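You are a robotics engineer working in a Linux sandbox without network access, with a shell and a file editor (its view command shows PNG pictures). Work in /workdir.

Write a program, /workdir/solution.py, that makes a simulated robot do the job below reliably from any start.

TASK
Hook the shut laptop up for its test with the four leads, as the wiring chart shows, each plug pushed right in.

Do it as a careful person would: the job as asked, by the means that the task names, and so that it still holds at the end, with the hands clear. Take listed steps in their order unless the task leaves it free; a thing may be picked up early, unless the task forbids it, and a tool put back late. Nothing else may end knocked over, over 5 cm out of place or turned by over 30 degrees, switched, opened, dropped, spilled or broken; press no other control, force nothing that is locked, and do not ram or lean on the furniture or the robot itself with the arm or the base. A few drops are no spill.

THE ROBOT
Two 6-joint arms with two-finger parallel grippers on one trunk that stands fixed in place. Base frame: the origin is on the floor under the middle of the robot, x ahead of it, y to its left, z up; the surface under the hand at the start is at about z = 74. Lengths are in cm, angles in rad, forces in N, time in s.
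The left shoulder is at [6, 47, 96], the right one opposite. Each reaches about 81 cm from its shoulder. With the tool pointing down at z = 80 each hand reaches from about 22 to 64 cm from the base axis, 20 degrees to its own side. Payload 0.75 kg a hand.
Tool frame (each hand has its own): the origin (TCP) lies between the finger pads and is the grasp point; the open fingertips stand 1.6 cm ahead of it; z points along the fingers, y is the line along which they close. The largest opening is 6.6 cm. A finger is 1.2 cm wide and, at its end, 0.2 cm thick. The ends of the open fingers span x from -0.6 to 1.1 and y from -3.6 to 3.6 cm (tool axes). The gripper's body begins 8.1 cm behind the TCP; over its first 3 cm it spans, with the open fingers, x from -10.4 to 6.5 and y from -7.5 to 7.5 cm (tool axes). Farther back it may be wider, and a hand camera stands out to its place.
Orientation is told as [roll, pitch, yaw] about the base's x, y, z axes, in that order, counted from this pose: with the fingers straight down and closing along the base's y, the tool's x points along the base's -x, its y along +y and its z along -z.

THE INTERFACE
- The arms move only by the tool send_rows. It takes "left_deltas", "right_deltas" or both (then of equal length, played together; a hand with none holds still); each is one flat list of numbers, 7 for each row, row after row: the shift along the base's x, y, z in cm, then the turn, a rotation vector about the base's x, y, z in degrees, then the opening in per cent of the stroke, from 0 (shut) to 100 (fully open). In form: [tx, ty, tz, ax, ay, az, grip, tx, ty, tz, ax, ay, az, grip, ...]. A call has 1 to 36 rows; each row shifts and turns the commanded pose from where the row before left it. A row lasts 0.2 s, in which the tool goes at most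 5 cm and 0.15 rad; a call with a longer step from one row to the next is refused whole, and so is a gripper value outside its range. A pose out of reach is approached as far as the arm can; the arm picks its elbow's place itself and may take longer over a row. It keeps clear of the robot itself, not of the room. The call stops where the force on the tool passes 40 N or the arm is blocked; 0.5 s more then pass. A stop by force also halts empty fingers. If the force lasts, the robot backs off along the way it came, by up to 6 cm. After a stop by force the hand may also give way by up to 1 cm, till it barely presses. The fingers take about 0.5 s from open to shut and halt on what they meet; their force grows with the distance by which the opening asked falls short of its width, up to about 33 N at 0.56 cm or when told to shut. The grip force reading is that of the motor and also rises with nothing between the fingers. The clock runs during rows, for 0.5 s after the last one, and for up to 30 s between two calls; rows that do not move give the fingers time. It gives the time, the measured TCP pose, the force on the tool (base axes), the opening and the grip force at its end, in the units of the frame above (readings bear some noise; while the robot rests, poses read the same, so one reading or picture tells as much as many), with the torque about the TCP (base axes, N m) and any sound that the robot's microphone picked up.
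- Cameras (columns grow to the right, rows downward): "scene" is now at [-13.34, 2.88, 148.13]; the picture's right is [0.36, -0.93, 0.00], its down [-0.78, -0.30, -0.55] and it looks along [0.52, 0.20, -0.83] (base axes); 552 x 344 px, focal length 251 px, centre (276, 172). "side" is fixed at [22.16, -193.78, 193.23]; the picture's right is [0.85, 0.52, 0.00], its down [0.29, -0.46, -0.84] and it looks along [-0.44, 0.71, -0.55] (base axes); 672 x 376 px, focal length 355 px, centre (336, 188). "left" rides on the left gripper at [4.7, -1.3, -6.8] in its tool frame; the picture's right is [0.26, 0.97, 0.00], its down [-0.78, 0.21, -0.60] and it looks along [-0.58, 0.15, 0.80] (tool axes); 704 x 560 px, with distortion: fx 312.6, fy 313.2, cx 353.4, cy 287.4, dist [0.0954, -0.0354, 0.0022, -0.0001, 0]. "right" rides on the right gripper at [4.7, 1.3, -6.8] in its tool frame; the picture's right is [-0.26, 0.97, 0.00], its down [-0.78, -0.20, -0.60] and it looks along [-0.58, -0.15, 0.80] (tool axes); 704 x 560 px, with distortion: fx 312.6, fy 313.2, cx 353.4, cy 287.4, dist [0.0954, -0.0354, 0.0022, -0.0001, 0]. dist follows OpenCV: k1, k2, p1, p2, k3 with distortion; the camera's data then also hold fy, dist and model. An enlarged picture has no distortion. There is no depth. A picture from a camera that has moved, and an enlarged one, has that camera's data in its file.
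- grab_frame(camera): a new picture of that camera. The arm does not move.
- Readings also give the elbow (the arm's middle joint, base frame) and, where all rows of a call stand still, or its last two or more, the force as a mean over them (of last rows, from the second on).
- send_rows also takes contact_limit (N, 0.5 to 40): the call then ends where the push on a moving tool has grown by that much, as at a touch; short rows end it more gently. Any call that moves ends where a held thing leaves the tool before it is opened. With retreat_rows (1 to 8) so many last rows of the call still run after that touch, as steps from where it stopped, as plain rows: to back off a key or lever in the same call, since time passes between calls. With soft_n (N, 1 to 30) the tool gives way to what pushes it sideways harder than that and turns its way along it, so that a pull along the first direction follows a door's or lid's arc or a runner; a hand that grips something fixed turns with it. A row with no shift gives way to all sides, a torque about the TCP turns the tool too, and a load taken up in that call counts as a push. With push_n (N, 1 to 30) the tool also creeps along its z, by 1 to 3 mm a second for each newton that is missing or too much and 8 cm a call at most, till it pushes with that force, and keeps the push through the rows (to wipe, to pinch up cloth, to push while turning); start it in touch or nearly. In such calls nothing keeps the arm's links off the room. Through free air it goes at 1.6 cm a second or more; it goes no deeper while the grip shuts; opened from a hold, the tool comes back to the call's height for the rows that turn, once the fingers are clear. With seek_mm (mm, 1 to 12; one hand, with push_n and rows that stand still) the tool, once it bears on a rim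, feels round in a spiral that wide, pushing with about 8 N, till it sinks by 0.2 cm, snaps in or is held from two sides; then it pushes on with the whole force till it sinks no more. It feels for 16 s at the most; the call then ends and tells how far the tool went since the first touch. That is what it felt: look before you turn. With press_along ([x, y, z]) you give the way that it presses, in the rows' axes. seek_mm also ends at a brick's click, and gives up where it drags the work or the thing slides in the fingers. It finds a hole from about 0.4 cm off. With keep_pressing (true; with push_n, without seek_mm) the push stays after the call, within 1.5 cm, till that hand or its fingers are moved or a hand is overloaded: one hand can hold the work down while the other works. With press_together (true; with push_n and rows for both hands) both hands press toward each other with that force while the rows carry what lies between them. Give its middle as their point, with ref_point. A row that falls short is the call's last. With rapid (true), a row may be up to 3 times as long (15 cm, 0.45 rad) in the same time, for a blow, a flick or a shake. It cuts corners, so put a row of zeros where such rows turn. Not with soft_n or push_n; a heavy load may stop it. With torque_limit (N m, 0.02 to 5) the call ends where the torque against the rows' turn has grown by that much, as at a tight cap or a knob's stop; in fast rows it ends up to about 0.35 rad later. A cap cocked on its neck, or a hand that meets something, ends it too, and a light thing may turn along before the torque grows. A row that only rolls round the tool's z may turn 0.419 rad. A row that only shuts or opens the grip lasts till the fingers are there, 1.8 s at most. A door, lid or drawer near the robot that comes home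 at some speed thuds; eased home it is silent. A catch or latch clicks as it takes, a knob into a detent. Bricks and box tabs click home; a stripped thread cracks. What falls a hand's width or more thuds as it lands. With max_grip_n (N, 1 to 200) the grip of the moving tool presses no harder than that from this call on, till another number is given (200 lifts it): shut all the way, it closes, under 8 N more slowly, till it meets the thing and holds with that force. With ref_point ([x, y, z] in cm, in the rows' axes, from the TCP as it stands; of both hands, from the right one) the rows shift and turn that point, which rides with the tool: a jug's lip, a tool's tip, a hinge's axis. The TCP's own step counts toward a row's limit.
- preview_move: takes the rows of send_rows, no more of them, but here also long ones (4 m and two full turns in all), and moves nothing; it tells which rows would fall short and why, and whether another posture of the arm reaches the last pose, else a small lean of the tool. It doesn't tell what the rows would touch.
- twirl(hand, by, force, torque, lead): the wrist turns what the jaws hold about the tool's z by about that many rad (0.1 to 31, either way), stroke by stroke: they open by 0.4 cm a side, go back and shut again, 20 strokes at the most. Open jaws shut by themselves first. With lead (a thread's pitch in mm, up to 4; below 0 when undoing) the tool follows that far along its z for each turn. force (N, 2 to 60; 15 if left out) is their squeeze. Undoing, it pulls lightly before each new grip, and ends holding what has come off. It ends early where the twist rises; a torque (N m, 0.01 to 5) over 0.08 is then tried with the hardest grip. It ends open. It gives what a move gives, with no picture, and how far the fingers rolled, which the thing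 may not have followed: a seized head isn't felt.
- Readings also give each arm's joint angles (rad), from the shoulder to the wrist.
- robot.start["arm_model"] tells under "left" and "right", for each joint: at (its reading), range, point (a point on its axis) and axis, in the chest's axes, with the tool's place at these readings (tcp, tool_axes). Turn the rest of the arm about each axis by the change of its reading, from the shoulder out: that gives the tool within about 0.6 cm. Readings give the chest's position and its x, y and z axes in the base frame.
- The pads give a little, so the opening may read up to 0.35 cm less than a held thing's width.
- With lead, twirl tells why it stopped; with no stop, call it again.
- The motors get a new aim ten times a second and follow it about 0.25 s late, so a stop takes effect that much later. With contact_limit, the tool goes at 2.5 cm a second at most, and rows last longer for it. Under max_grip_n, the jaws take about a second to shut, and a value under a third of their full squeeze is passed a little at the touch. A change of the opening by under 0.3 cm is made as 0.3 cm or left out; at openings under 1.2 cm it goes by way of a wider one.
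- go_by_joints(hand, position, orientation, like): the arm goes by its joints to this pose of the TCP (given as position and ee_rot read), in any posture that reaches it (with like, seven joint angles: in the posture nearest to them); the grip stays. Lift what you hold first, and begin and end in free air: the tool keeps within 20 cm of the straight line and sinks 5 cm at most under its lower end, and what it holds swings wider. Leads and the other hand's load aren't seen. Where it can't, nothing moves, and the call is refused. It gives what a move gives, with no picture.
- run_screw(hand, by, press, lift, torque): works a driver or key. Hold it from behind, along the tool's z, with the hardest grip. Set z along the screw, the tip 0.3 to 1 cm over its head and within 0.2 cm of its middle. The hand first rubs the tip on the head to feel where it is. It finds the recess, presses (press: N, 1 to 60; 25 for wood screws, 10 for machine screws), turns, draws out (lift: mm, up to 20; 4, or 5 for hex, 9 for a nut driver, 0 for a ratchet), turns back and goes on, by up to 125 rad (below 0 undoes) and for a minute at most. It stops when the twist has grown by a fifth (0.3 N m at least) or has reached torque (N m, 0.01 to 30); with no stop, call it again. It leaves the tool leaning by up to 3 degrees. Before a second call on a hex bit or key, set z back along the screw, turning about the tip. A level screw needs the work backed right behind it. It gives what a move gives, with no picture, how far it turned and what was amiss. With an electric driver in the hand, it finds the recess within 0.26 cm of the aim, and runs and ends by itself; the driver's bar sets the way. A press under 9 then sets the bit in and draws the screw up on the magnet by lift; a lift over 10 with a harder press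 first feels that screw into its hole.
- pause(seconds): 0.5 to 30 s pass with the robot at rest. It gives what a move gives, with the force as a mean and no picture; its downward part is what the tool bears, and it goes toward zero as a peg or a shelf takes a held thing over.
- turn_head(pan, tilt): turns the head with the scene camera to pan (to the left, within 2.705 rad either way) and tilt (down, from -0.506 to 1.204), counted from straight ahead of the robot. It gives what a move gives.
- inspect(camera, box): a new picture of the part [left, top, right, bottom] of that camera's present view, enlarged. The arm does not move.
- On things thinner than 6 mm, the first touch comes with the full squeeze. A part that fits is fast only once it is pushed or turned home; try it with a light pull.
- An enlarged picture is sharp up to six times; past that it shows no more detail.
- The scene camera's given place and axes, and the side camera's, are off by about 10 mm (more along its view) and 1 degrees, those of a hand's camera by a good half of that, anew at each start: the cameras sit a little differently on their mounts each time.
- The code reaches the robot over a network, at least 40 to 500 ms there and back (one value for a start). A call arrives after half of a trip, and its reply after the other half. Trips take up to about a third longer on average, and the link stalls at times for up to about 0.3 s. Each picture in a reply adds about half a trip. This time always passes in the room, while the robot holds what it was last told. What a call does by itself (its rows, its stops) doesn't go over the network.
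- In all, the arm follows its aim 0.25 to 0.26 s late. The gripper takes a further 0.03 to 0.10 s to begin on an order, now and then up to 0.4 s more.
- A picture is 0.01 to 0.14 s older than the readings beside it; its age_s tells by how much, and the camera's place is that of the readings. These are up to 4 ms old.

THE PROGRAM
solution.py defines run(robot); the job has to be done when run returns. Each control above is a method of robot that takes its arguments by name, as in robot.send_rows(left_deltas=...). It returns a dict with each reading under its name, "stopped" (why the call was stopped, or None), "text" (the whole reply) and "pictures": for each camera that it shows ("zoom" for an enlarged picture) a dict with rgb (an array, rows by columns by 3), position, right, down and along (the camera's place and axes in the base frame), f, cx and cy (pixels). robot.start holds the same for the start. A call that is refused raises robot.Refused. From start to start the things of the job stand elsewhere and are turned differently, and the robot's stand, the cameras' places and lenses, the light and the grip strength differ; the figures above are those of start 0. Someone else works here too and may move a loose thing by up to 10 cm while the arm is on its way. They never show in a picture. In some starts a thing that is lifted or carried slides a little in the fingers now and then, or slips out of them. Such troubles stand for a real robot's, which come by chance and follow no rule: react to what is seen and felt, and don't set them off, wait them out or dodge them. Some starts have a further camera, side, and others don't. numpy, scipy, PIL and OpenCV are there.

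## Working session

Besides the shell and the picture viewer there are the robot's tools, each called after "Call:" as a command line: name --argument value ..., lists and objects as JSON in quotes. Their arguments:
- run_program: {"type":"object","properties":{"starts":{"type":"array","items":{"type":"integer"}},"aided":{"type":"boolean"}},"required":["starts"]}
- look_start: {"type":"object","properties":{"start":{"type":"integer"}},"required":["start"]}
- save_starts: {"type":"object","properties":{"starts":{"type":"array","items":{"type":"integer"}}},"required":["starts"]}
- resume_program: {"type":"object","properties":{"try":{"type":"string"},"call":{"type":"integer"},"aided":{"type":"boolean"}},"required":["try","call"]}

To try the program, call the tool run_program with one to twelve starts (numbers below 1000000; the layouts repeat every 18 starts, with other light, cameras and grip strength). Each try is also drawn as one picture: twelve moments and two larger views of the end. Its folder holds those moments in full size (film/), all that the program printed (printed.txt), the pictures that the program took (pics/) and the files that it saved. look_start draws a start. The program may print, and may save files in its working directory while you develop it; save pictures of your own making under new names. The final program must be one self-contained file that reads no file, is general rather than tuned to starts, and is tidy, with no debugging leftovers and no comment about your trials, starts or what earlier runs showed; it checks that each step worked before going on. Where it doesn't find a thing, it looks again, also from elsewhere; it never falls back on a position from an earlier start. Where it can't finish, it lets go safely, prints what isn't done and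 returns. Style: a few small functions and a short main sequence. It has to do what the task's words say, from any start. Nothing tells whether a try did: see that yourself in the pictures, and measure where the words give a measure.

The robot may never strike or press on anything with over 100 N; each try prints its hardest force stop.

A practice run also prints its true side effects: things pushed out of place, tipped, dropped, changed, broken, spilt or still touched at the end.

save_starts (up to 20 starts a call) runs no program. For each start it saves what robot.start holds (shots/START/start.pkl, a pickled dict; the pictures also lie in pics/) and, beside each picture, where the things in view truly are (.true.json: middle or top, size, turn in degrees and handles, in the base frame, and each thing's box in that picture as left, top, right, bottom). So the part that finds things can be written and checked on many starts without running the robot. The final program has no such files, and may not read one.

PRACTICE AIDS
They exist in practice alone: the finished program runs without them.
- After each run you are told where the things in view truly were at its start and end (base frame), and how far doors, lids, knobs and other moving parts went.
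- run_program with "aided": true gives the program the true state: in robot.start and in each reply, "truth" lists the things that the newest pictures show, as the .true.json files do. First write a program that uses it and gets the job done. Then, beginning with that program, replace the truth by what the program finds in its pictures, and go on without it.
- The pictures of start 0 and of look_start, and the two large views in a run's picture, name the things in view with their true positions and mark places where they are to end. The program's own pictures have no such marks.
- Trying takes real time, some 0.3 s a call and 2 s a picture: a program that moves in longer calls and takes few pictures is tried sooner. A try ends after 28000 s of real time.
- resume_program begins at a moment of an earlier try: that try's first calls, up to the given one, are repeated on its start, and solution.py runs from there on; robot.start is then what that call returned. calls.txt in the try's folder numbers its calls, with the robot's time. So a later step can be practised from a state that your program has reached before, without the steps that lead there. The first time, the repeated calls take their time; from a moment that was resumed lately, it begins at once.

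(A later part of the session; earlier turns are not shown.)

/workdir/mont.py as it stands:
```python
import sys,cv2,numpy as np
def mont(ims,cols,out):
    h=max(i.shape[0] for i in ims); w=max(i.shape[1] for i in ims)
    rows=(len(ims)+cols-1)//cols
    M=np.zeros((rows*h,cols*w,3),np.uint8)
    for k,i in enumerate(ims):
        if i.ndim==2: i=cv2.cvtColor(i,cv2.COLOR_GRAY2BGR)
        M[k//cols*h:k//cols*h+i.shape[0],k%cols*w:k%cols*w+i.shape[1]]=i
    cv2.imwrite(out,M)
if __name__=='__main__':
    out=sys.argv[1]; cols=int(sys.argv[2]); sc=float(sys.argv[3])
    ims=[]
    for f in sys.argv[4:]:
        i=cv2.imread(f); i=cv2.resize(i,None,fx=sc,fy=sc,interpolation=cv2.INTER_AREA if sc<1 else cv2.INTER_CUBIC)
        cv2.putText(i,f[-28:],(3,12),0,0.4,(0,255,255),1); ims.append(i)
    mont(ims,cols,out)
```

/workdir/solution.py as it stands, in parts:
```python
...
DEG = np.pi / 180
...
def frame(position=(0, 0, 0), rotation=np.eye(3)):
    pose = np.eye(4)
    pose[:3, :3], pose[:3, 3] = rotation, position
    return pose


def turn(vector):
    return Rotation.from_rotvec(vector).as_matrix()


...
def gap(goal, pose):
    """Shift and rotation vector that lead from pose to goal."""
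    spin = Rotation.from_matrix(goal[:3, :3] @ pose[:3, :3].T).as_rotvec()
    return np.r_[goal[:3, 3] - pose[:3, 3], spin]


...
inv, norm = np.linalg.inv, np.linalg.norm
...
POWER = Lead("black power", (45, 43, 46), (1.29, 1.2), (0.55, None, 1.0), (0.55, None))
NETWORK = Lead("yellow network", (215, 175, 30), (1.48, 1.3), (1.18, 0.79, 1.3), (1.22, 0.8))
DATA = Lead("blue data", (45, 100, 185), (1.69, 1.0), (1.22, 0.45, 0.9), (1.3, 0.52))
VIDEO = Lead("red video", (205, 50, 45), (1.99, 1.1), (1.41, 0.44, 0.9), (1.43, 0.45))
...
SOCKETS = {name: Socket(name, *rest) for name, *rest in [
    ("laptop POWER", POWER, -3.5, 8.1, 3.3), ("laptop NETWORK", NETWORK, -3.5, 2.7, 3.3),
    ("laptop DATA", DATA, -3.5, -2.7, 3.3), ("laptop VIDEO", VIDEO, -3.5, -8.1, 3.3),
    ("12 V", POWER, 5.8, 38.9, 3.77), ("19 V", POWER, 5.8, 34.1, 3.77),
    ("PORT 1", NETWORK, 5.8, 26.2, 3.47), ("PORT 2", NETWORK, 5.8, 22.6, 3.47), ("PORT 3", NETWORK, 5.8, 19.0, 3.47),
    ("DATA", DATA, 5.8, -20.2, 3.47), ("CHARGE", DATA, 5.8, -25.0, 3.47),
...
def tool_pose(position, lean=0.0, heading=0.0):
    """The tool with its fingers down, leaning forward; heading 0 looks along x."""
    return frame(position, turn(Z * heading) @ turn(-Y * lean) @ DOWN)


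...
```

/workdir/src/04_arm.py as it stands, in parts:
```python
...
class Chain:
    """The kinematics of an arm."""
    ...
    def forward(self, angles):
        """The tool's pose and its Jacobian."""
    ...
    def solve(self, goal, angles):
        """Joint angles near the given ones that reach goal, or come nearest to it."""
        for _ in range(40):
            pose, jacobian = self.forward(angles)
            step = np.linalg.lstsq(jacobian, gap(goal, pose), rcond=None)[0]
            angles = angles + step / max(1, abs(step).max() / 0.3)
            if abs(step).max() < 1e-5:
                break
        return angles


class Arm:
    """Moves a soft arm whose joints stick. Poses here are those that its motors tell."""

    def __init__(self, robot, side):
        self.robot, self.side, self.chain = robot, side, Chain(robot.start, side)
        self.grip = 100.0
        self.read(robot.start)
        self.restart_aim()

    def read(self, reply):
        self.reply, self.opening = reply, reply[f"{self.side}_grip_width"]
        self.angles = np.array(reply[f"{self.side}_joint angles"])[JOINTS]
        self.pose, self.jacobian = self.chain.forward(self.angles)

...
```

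```bash
cd /workdir && cut -c1-190 runs/012_start11/printed.txt | head -48; ls runs/012_start11 | head -100 | tr '\n' ' '; cd runs/012_start11; python3 ../../mont.py ../../v/a.png 4 0.7 t001* t007* t008* t012* t013* t014* t023* t024* t039* t040* t067* t068*
```

```text
cal 0.935579405920887 [ 5.08 -1.65 -6.93]
[ 0.02  0.50  0.26| 0.5  2.7  2.0]
6 err [ 0.15  0.43  0.20|-0.4  3.1  1.7] plug [ 0.00  0.08 -0.01| 0.0 -0.1  0.4] 0.92 off [ 0.38 -0.28  0.08|-0.7  2.9 -1.1]
2.5 err [ 0.15  0.52  0.15|-0.4  2.9  1.9] plug [ 0.06 -0.10 -0.00| 0.2  0.1  0.1] 0.77 off [ 0.04  0.18  0.06|-0.1 -0.1  0.1]
1.2 err [ 0.26  0.36  0.29| 0.4  3.0  2.0] plug [ 0.04 -0.03  0.00| 0.1  0.1 -0.2] 0.74 off [ 0.14 -0.19  0.17| 0.7 -0.2 -0.1]
0 err [ 0.34  0.38  0.29| 0.3  3.0  2.0] plug [ 0.11 -0.06  0.02| 0.1  0.1 -0.1] 0.77 off [ 0.02  0.07 -0.01| 0.1  0.2 -0.0]
width 1.18 33.1 [ 0.17  0.45  0.07|-0.5  2.9  1.9]
shut [ 0.18  0.04 -0.01|-0.1  0.3  0.3] 0.8112900323182193
lifted [ 0.12  0.03  0.03|-0.2  0.2  0.4] 0.8012373271458473 [[-8.4, 16.3, 5.9, -180.0, 89], [-13.7, 16.4, 0.6, 180.0, 90]]
3 err [ 0.05  0.70 -0.20|-0.1  2.1  3.1] ih [ 0.10 -0.00  0.04|-0.2  0.2 -0.3] 0.79 off [-0.20  0.48 -0.76| 0.9 -0.7  0.7] [[0.1, 34.6, 5.6, -89.0, 90], [-13.7, 16.5, 0.6, -180.0, 90]]
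2 err [ 0.02  0.68 -0.23|-0.1  2.2  3.2] ih [ 0.08 -0.01  0.06|-0.2  0.1 -0.5] 0.84 off [-0.18 -0.05 -0.08|-0.1  0.4 -0.1] [[1.1, 34.1, 3.8, -90.0, 89], [-13.7, 16.5, 0.6, -180.0, 90]]
1 err [ 0.04  0.69 -0.20|-0.2  2.1  2.9] ih [ 0.07 -0.02  0.07|-0.3  0.1 -0.5] 0.89 off [-0.04  0.01  0.00|-0.3  0.1 -0.1] [[2.3, 34.1, 3.8, -90.0, 89], [-13.7, 16.5, 0.6, -180.0, 90]]
0.4 err [-0.00  0.68 -0.20|-0.4  2.1  3.0] ih [ 0.07 -0.02  0.07|-0.4  0.1 -0.5] 0.89 off [-0.01 -0.10  0.08|-0.4  0.0 -0.2] [[2.9, 34.0, 3.9, -90.0, 89], [-13.7, 16.5, 0.6, 180.0, 90]]
0.4 err [ 0.03  0.68 -0.19|-0.4  2.0  2.9] ih [ 0.07 -0.02  0.07|-0.5  0.1 -0.4] 0.88 off [ 0.02 -0.00  0.09| 0.1 -0.0 -0.2] [[3.0, 34.1, 4.0, -90.0, 89], [-13.7, 16.5, 0.6, 180.0, 90]]
0.4 err [-0.00  0.64 -0.20|-0.4  2.0  2.9] ih [ 0.07 -0.01  0.07|-0.6  0.2 -0.4] 0.89 off [ 0.01 -0.04 -0.01|-0.3  0.1  0.0] [[2.9, 34.1, 3.7, -90.0, 89], [-13.7, 16.5, 0.6, 180.0, 90]]
-0.9 0 read [-0.93 -0.13 -0.06|-0.0  0.0  0.1] [-5.03, 1.81, 3.41] []
    seen [-0.90 -0.04 -0.06| 0.0 -0.2  0.4] ih [ 0.07 -0.01  0.07|-0.6  0.1 -0.3] err [ 0.03  0.72 -0.21|-0.3  1.9  3.0] [[3.4, 34.1, 3.8, -89.0, 90], [-13.7, 16.5, 0.6, 180.0, 90]]
-0.4 3 read [-0.64 -0.03 -0.02| 0.0  0.3 -0.2] [-9.87, 1.86, 4.19] []
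    seen [-0.62 -0.03 -0.05|-0.1  0.1  0.0] ih [ 0.07 -0.01  0.07|-0.6  0.1 -0.4] err [ 0.01  0.64 -0.23|-0.4  1.9  3.0] [[3.7, 34.1, 3.8, -90.0, 89], [-13.7, 16.5, 0.6, 180.0, 90]]
0 6 read [-0.46 -0.04 -0.06| 0.3  0.5  0.0] [-15.84, 3.74, 6.13] []
    seen [-0.45 -0.04 -0.03| 0.2  0.3  0.2] ih [ 0.07 -0.01  0.07|-0.6  0.1 -0.3] err [ 0.00  0.64 -0.18|-0.4  1.9  2.9] [[3.9, 34.0, 3.8, -89.0, 89], [-13.7, 16.5, 0.6, 180.0, 90]]
0 12 read [-0.38 -0.07 -0.01| 0.2  0.4  0.0] [-17.82, 2.5, 4.38] []
    seen [-0.37 -0.04 -0.04| 0.1  0.2  0.3] ih [ 0.08 -0.01  0.07|-0.6  0.1 -0.2] err [-0.00  0.67 -0.23|-0.5  1.9  2.9] [[4.0, 34.0, 3.8, -89.0, 89], [-13.7, 16.5, 0.6, 180.0, 90]]
0 18 read [ 0.01 -0.03 -0.07| 0.3  0.3  0.2] [-18.53, 2.43, 0.58] []
    seen [ 0.05 -0.03 -0.05| 0.1  0.1  0.5] ih [ 0.08 -0.01  0.06|-0.6  0.1 -0.2] err [ 0.03  0.63 -0.18|-0.6  1.9  2.9] [[4.4, 34.1, 3.8, -89.0, 90], [-13.7, 16.5, 0.6, 180.0, 90]]
0 24 read [ 0.15 -0.01  0.01| 0.3  0.1 -0.1] [-24.54, 2.22, 0.64] []
    seen [ 0.10 -0.01 -0.04| 0.1  0.1  0.3] ih [ 0.08 -0.01  0.06|-0.6  0.2 -0.1] err [-0.06  0.63 -0.23|-0.5  2.0  3.0] [[4.4, 34.1, 3.8, -89.0, 90], [-13.7, 16.5, 0.6, 180.0, 90]]
0 30 read [ 0.15  0.01 -0.00| 0.3  0.1 -0.2] [-30.76, 2.44, 0.02] []
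    seen [ 0.11 -0.01 -0.05| 0.1  0.1  0.2] ih [ 0.08 -0.01  0.05|-0.6  0.2 -0.2] err [-0.05  0.62 -0.23|-0.6  1.9  3.0] [[4.5, 34.1, 3.8, -90.0, 90], [-13.7, 16.5, 0.6, 180.0, 90]]
open [ 0.05 -0.01 -0.04| 0.1  0.5  0.2] [[4.5, 34.1, 3.8, -90.0, 90], [-13.7, 16.6, 0.6, 179.0, 90]]
[[4.5, 34.1, 3.8, -90.0, 90], [-13.7, 16.6, 0.6, 179.0, 90]]
cal 0.918742553596765 [ 4.28  1.76 -6.56]
[-0.17  0.34 -0.12|-1.0 -2.9  1.8]
6 err [-0.28 -0.16 -0.28|-2.5 -1.9  1.9] plug [-0.01  0.03 -0.01|-0.0 -0.1 -0.1] 0.90 off [-0.17 -0.54  0.05|-1.0  2.9  0.6]
2.5 err [-0.41 -0.06 -0.29|-2.2 -1.7  2.2] plug [-0.01  0.05 -0.03|-0.1 -0.1 -0.1] 0.69 off [ 0.17  0.04  0.14| 0.3 -0.1  0.4]
1.2 err [-0.41 -0.04 -0.24|-2.0 -1.8  2.1] plug [-0.05  0.04 -0.04|-0.2 -0.0 -0.0] 0.78 off [ 0.00 -0.04  0.09| 0.1 -0.0  0.1]
0 err [-0.50 -0.41 -0.30|-2.1 -1.8  2.4] plug [-0.06 -0.24 -0.04|-0.2 -0.0  0.1] 0.74 off [-0.10 -0.35 -0.06| 0.0 -0.1  0.4]
width 1.89 33.0 [-0.46 -0.48 -0.23|-2.0 -1.7  2.3]
shut [ 0.11 -0.03  0.02|-0.1  0.4 -0.5] 0.8632047550643541
lifted [ 0.07 -0.01  0.04|-0.1  0.4 -0.3] 0.8292855455761263 [[-8.8, -16.1, 5.6, -1.0, 90], [-13.7, -16.4, 0.5, 0.0, 90]]
3 err [-0.21  0.40  0.14|-1.6 -1.3  2.6] ih [ 0.06 -0.01  0.07|-0.2  0.2 -0.2] 0.93 off [ 0.43  0.52  0.55| 0.4 -0.3  0.6] [[0.9, -38.3, 6.5, -89.0, 91], [-13.7, -16.5, 0.5, 0.0, 90]]
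2 err [-0.19  0.51  0.13|-1.3 -1.2  3.2] ih [ 0.06 -0.00  0.07|-0.3  0.2 -0.2] 0.95 off [-0.13  0.29 -0.17|-0.0  0.1  0.7] [[1.3, -38.6, 3.3, -90.0, 90], [-13.7, -16.5, 0.5, 0.0, 90]]
1 err [-0.15  0.54  0.17|-1.4 -1.2  3.1] ih [ 0.05 -0.00  0.07|-0.4  0.2 -0.3] 0.93 off [ 0.06 -0.01  0.02|-0.2 -0.1 -0.2] [[2.5, -38.9, 3.5, -90.0, 90], [-13.7, -16.5, 0.5, 0.0, 90]]
0.4 err [-0.20  0.50  0.18|-1.4 -1.1  2.9] ih [ 0.05 -0.00  0.07|-0.4  0.4 -0.3] 0.92 off [ 0.02 -0.02  0.03|-0.1  0.2 -0.1] [[3.1, -38.9, 3.5, -90.0, 91], [-13.7, -16.5, 0.5, 0.0, 90]]
0.4 err [-0.22  0.52  0.17|-1.3 -1.0  2.8] ih [ 0.04 -0.00  0.07|-0.4  0.5 -0.4] 0.92 off [ 0.07  0.01  0.01|-0.1 -0.1 -0.1] [[3.1, -38.9, 3.5, -90.0, 91], [-13.7, -16.5, 0.5, 0.0, 90]]
0.4 err [-0.14  0.51  0.23|-1.4 -1.1  2.9] ih [ 0.04 -0.00  0.08|-0.4  0.5 -0.3] 0.90 off [ 0.11 -0.08  0.04| 0.0 -0.2  0.1] [[3.2, -38.9, 3.5, -90.0, 91], [-13.7, -16.5, 0.5, 0.0, 90]]
-0.8 0 read [-0.70 -0.11  0.12|-0.0 -0.4 -0.1] [-5.27, -0.93, 3.87] []
    seen [-0.83 -0.06 -0.01| 0.1 -0.1 -0.1] ih [ 0.04 -0.00  0.08|-0.4  0.5 -0.3] err [-0.26  0.56  0.10|-1.3 -0.9  3.0] [[3.5, -38.9, 3.4, -90.0, 91], [-13.7, -16.5, 0.5, 0.0, 90]]
calls.txt film film.png pics printed.txt solution.py t001_calibrate.jpg t002_locate.jpg t003_locate.jpg t004_plug.jpg t005_locate.jpg t006_plug.jpg t007_locate.jpg t008_plug.jpg t009_locate.jpg t010_plug.jpg t011_locate.jpg t012_plug.jpg t013_locate.jpg t014_plug.jpg t015_locate.jpg t016_plug.jpg t017_locate.jpg t018_plug.jpg t019_locate.jpg t020_plug.jpg t021_locate.jpg t022_plug.jpg t023_locate.jpg t024_plug.jpg t025_locate.jpg t026_plug.jpg t027_locate.jpg t028_plug.jpg t029_locate.jpg t030_plug.jpg t031_locate.jpg t032_plug.jpg t033_locate.jpg t034_plug.jpg t035_locate.jpg t036_plug.jpg t037_locate.jpg t038_plug.jpg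 t039_locate.jpg t040_plug.jpg t041_locate.jpg t042_plug.jpg t043_locate.jpg t044_calibrate.jpg t045_locate.jpg t046_locate.jpg t047_plug.jpg t048_locate.jpg t049_plug.jpg t050_locate.jpg t051_plug.jpg t052_locate.jpg t053_plug.jpg t054_locate.jpg t055_plug.jpg t056_locate.jpg t057_plug.jpg t058_locate.jpg t059_plug.jpg t060_locate.jpg t061_plug.jpg t062_locate.jpg t063_plug.jpg t064_locate.jpg t065_plug.jpg t066_locate.jpg t067_plug.jpg t068_locate.jpg t069_plug.jpg t070_locate.jpg t071_plug.jpg t072_locate.jpg t073_plug.jpg t074_locate.jpg t075_plug.jpg t076_locate.jpg t077_plug.jpg t078_locate.jpg t079_plug.jpg t080_locate.jpg t081_plug.jpg t082_locate.jpg t083_plug.jpg t084_locate.jpg t085_plug.jpg t086_locate.jpg 
```

View /workdir/v/a.png

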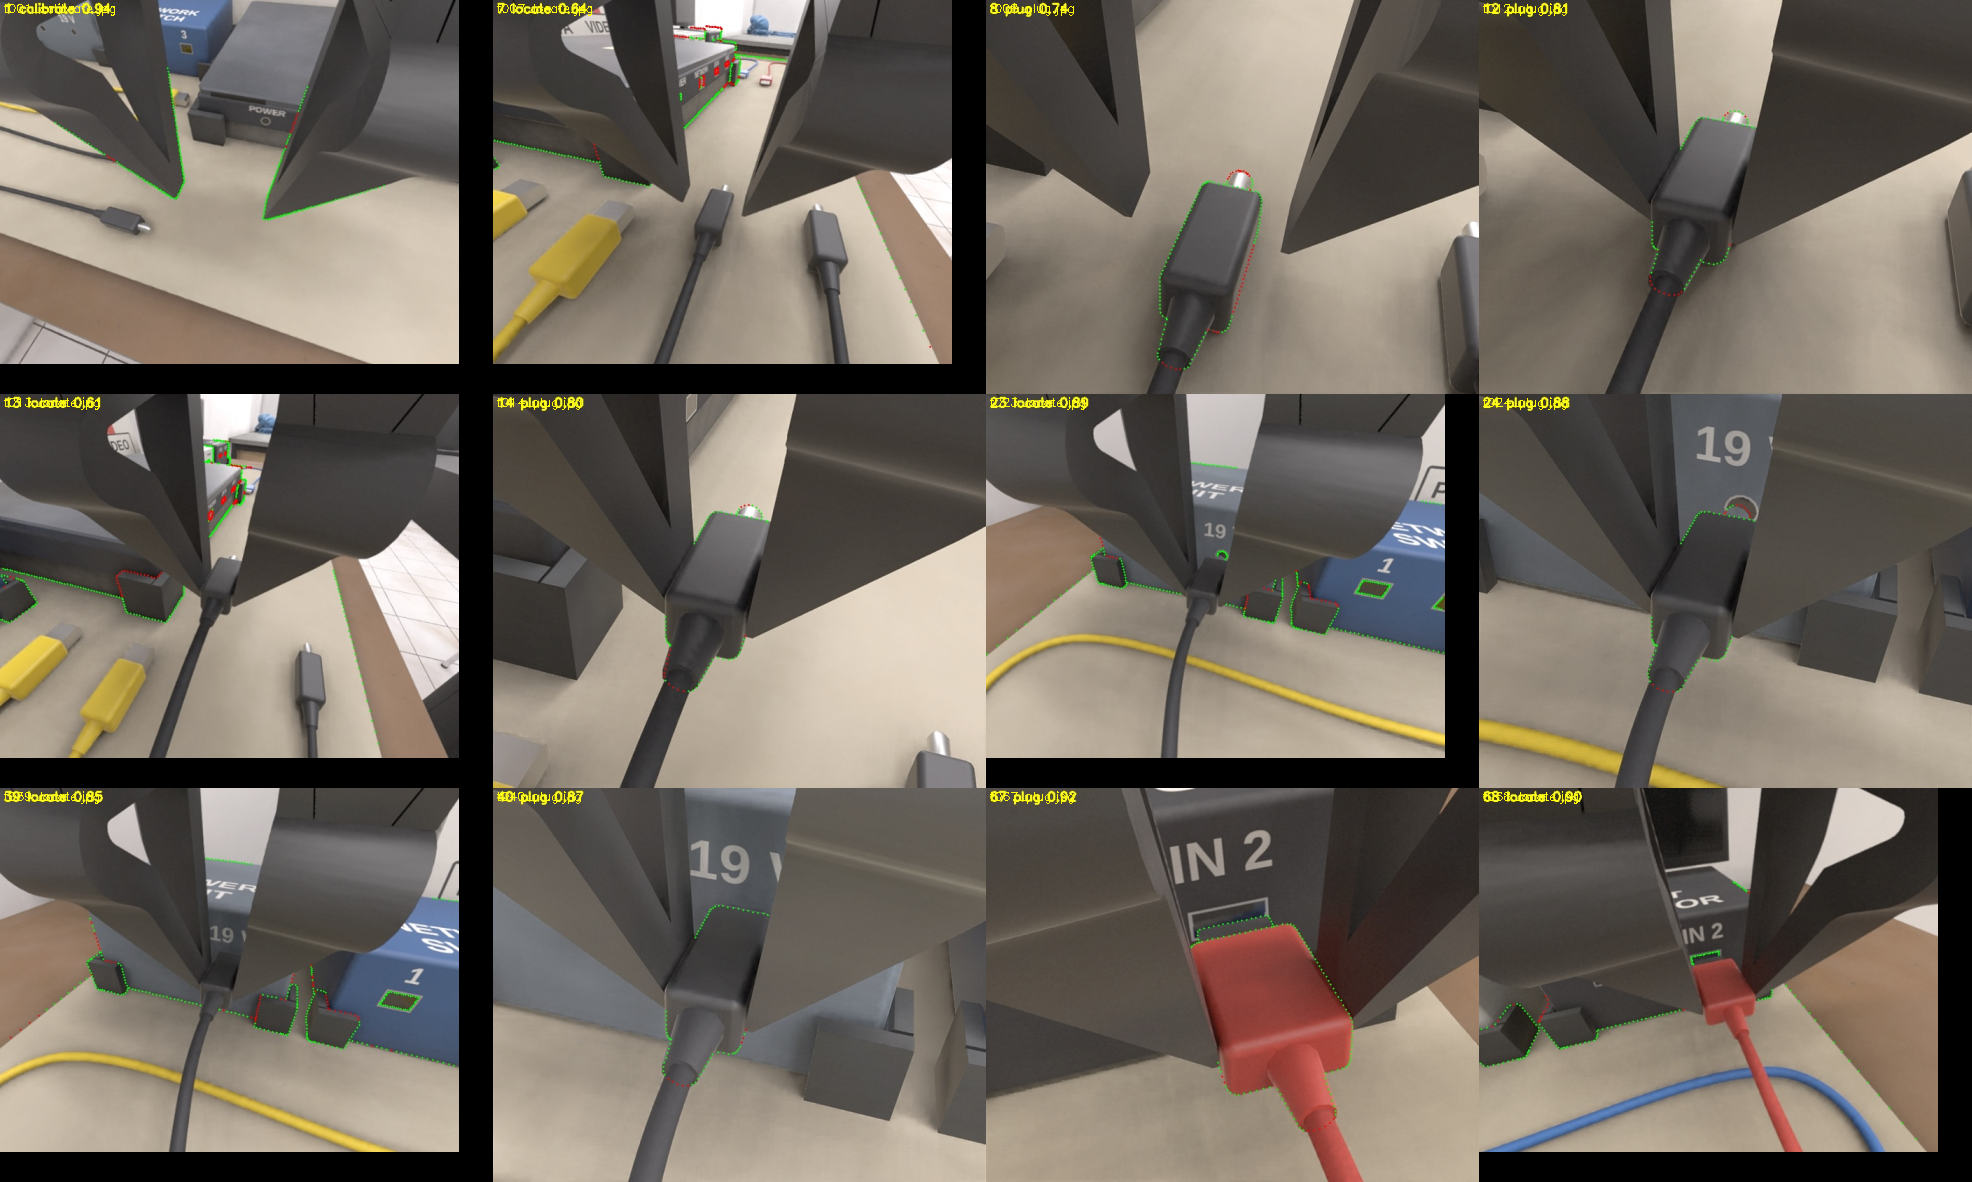

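```bash
cd /workdir && ls runs/004_start3/pics; sed -n '/def run/,$p' runs/004_start3/solution.py; python3 - <<'EOF'
s=open('src/04_arm.py').read()
s=s.replace('''        return angles


class Arm''','''        return angles

    def posture(self, goal):
        """The joint angles for goal with the elbow up, and how far (rad) they keep from all limits."""
        way, ahead = goal[:3, 3] - self.points[1], -goal[:3, 0]
        waist = -np.arctan2(way[1], way[0])
        angles = self.solve(goal, np.array([waist, 0.4, 1.2, 0, 1.4, waist + np.arctan2(ahead[1], ahead[0])]))
        angles = (angles + np.pi) % (2 * np.pi) - np.pi
        if norm(gap(goal, self.forward(angles)[0])) > 0.01:
            return angles, -1.0
        return angles, min(*(angles - self.limits[0]), *(self.limits[1] - angles), angles[4], 1.9 - abs(angles[3]))


class Arm''')
open('src/04_arm.py','w').write(s)
EOF
cat > t10.py <<'EOF'
import glob,pickle,json
for f in sorted(glob.glob('src/*.py')): exec(open(f).read())
def grip_pose(lead,lean):
    t=tool_pose((0,0,0),lean);a=t[:3,:3]@(0.68,0,1.7)
    t[:3,3]=np.array([-2.05,0,-lead.height/2+.17])-a
    return t
for st in range(18):
    start=pickle.load(open(f'shots/{st}/start.pkl','rb'))
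    c=[t for t in json.load(open(f'shots/{st}/pics/000_scene.true.json')) if t['name']=='shut laptop'][0]['centre']
    B=frame((c[0]-6,c[1],74.8));C={h:Chain(start,h) for h in('left','right')}
    o='%2d (%4.1f %5.1f)'%(st,c[0]-6,c[1])
    for lead,xs,y,so in((POWER,(-8.7,-13.7),15,('19 V','laptop POWER')),(NETWORK,(.7,-4.3),18.5,('PORT 2','laptop NETWORK')),(DATA,(.7,-4.3),-18.5,('DATA','laptop DATA')),(VIDEO,(-8.7,-13.7),-15,('IN 2','laptop VIDEO'))):
        G=grip_pose(lead,18*DEG);h,k=('left','right')[::int(np.sign(y))]
        m=lambda h,p:C[h].posture(B@p@G)[1]
        o+=' |'+' '.join('%4.1f'%m(h,frame((x,y,.6),turn(-np.sign(y)*Z*np.pi/2))) for x in xs)+' > '+' '.join('%4.1f'%m(h,SOCKETS[s].pose) for s in so)+' (%4.1f)'%m(k,SOCKETS[so[1]].pose)
    print(o)
EOF
python3 t10.py
```

```text
000_left.json
000_left.png
000_right.json
000_right.png
000_scene.json
000_scene.png
000_side.json
000_side.png
005_scene.json
005_scene.png
006_zoom.json
006_zoom.png
007_zoom.json
007_zoom.png
008_zoom.json
008_zoom.png
009_zoom.json
009_zoom.png
def run(robot):
    b=B(robot); s=robot.start
    lap=[t for t in s['truth'] if t['name']=='shut laptop'][0]['centre']
    x,y,_=lap
    b.go('left',[24,58,104],ori(0,0,0),v=4.9,still=0)
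    b.go('right',[24,-58,104],ori(0,0,0),v=4.9,still=0)
    robot.turn_head(pan=0,tilt=0.87)
    c=robot.grab_frame(camera='scene')['pictures']['scene']
    zoomat(robot,'scene',c,[x+18,y,90],4)
    zoomat(robot,'scene',c,[x-9,y,78],6)
    zoomat(robot,'scene',c,[x-3,y+30,78],6)
    zoomat(robot,'scene',c,[x-3,y-30,78],6)Traceback (most recent call last):
  File "/workdir/t10.py", line 9, in <module>
    c=[t for t in json.load(open(f'shots/{st}/pics/000_scene.true.json')) if t['name']=='shut laptop'][0]['centre']
                                                                             ~^^^^^^^^
TypeError: string indices must be integers, not 'str'
```

```bash
cd /workdir && sed -i "s/json.load(open(f'shots\/{st}\/pics\/000_scene.true.json'))/json.load(open(f'shots\/{st}\/pics\/000_scene.true.json'))['things']/" t10.py && python3 t10.py; cd runs/004_start3/pics; python3 ../../../mont.py ../../../v/a.png 3 1.2 005*.png 00[6-9]*.png
```

```text
 0 (40.8  10.0) | 0.4  0.3 >  0.3  0.6 (-1.0) | 0.6  0.5 >  0.4  0.7 (-1.0) | 0.5  0.6 >  0.5  0.1 ( 0.6) | 0.5  0.5 >  0.5  0.4 ( 0.5)
 1 (39.8  -3.7) | 0.5  0.4 >  0.4  0.5 ( 0.3) | 0.6  0.5 >  0.6  0.4 ( 0.5) | 0.6  0.5 >  0.5  0.6 ( 0.2) | 0.4  0.3 >  0.3  0.7 (-1.0)
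 2 (39.4   6.4) | 0.4  0.3 >  0.3  0.6 (-1.0) | 0.6  0.5 >  0.4  0.7 (-0.0) | 0.6  0.5 >  0.6  0.3 ( 0.5) | 0.5  0.4 >  0.4  0.5 ( 0.4)
 3 (49.5  12.7) | 0.6  0.5 >  0.5  0.6 (-1.0) | 0.6  0.7 >  0.5  0.6 (-1.0) | 0.3  0.4 >  0.2 -1.0 ( 0.5) | 0.4  0.5 >  0.6 -1.0 ( 0.4)
 4 (40.0   0.7) | 0.4  0.3 >  0.4  0.6 ( 0.0) | 0.6  0.5 >  0.5  0.5 ( 0.3) | 0.6  0.5 >  0.6  0.5 ( 0.4) | 0.4  0.3 >  0.4  0.6 ( 0.1)
 5 (45.4  -4.7) | 0.6  0.5 >  0.5  0.4 ( 0.2) | 0.5  0.6 >  0.6  0.3 ( 0.4) | 0.6  0.6 >  0.6  0.5 (-1.0) | 0.5  0.4 >  0.4  0.6 (-1.0)
 6 (40.5   3.1) | 0.4  0.3 >  0.4  0.7 (-1.0) | 0.6  0.5 >  0.5  0.6 ( 0.2) | 0.6  0.5 >  0.7  0.4 ( 0.4) | 0.5  0.4 >  0.4  0.6 ( 0.2)
 7 (45.1   7.2) | 0.5  0.4 >  0.4  0.6 (-1.0) | 0.6  0.6 >  0.5  0.6 (-1.0) | 0.5  0.6 >  0.5  0.2 ( 0.5) | 0.6  0.5 >  0.5  0.4 ( 0.3)
 8 (54.5 -10.9) | 0.3  0.5 >  0.4 -1.0 ( 0.2) | 0.1  0.3 >  0.2 -1.0 ( 0.4) | 0.4  0.6 >  0.5  0.5 (-1.0) | 0.6  0.6 >  0.6  0.6 (-1.0)
 9 (45.4  11.0) | 0.5  0.4 >  0.4  0.6 (-1.0) | 0.7  0.6 >  0.5  0.7 (-1.0) | 0.4  0.5 >  0.4 -1.0 ( 0.6) | 0.5  0.6 >  0.6  0.2 ( 0.4)
10 (55.4  -5.1) | 0.4  0.5 >  0.5  0.2 (-1.0) | 0.2  0.4 >  0.3 -1.0 ( 0.1) | 0.4  0.5 >  0.4  0.3 (-1.0) | 0.6  0.6 >  0.6  0.5 (-1.0)
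11 (45.8  -5.0) | 0.6  0.5 >  0.5  0.4 ( 0.2) | 0.5  0.6 >  0.6  0.2 ( 0.4) | 0.6  0.6 >  0.6  0.5 (-1.0) | 0.5  0.4 >  0.4  0.6 (-1.0)
12 (50.1 -12.5) | 0.4  0.5 >  0.5 -1.0 ( 0.4) | 0.2  0.4 >  0.3 -1.0 ( 0.5) | 0.6  0.7 >  0.6  0.6 (-1.0) | 0.6  0.5 >  0.5  0.6 (-1.0)
13 (50.5   2.5) | 0.6  0.5 >  0.6  0.5 (-1.0) | 0.5  0.6 >  0.6  0.4 (-1.0) | 0.4  0.5 >  0.5  0.2 ( 0.2) | 0.6  0.6 >  0.6  0.4 (-1.0)
14 (54.3  -3.4) | 0.5  0.6 >  0.5  0.3 (-1.0) | 0.3  0.4 >  0.4 -0.0 ( 0.1) | 0.4  0.5 >  0.4  0.3 (-1.0) | 0.6  0.6 >  0.6  0.5 (-1.0)
15 (40.4  -4.0) | 0.5  0.4 >  0.5  0.5 ( 0.3) | 0.6  0.5 >  0.6  0.4 ( 0.5) | 0.6  0.5 >  0.5  0.6 ( 0.2) | 0.4  0.3 >  0.3  0.7 (-1.0)
16 (45.8 -10.0) | 0.5  0.5 >  0.6  0.3 ( 0.4) | 0.4  0.5 >  0.5 -1.0 ( 0.5) | 0.6  0.6 >  0.5  0.6 (-1.0) | 0.5  0.4 >  0.4  0.6 (-1.0)
17 (45.8 -10.0) | 0.5  0.5 >  0.6  0.3 ( 0.4) | 0.4  0.5 >  0.5 -1.0 ( 0.5) | 0.6  0.6 >  0.5  0.6 (-1.0) | 0.5  0.4 >  0.4  0.6 (-1.0)
```

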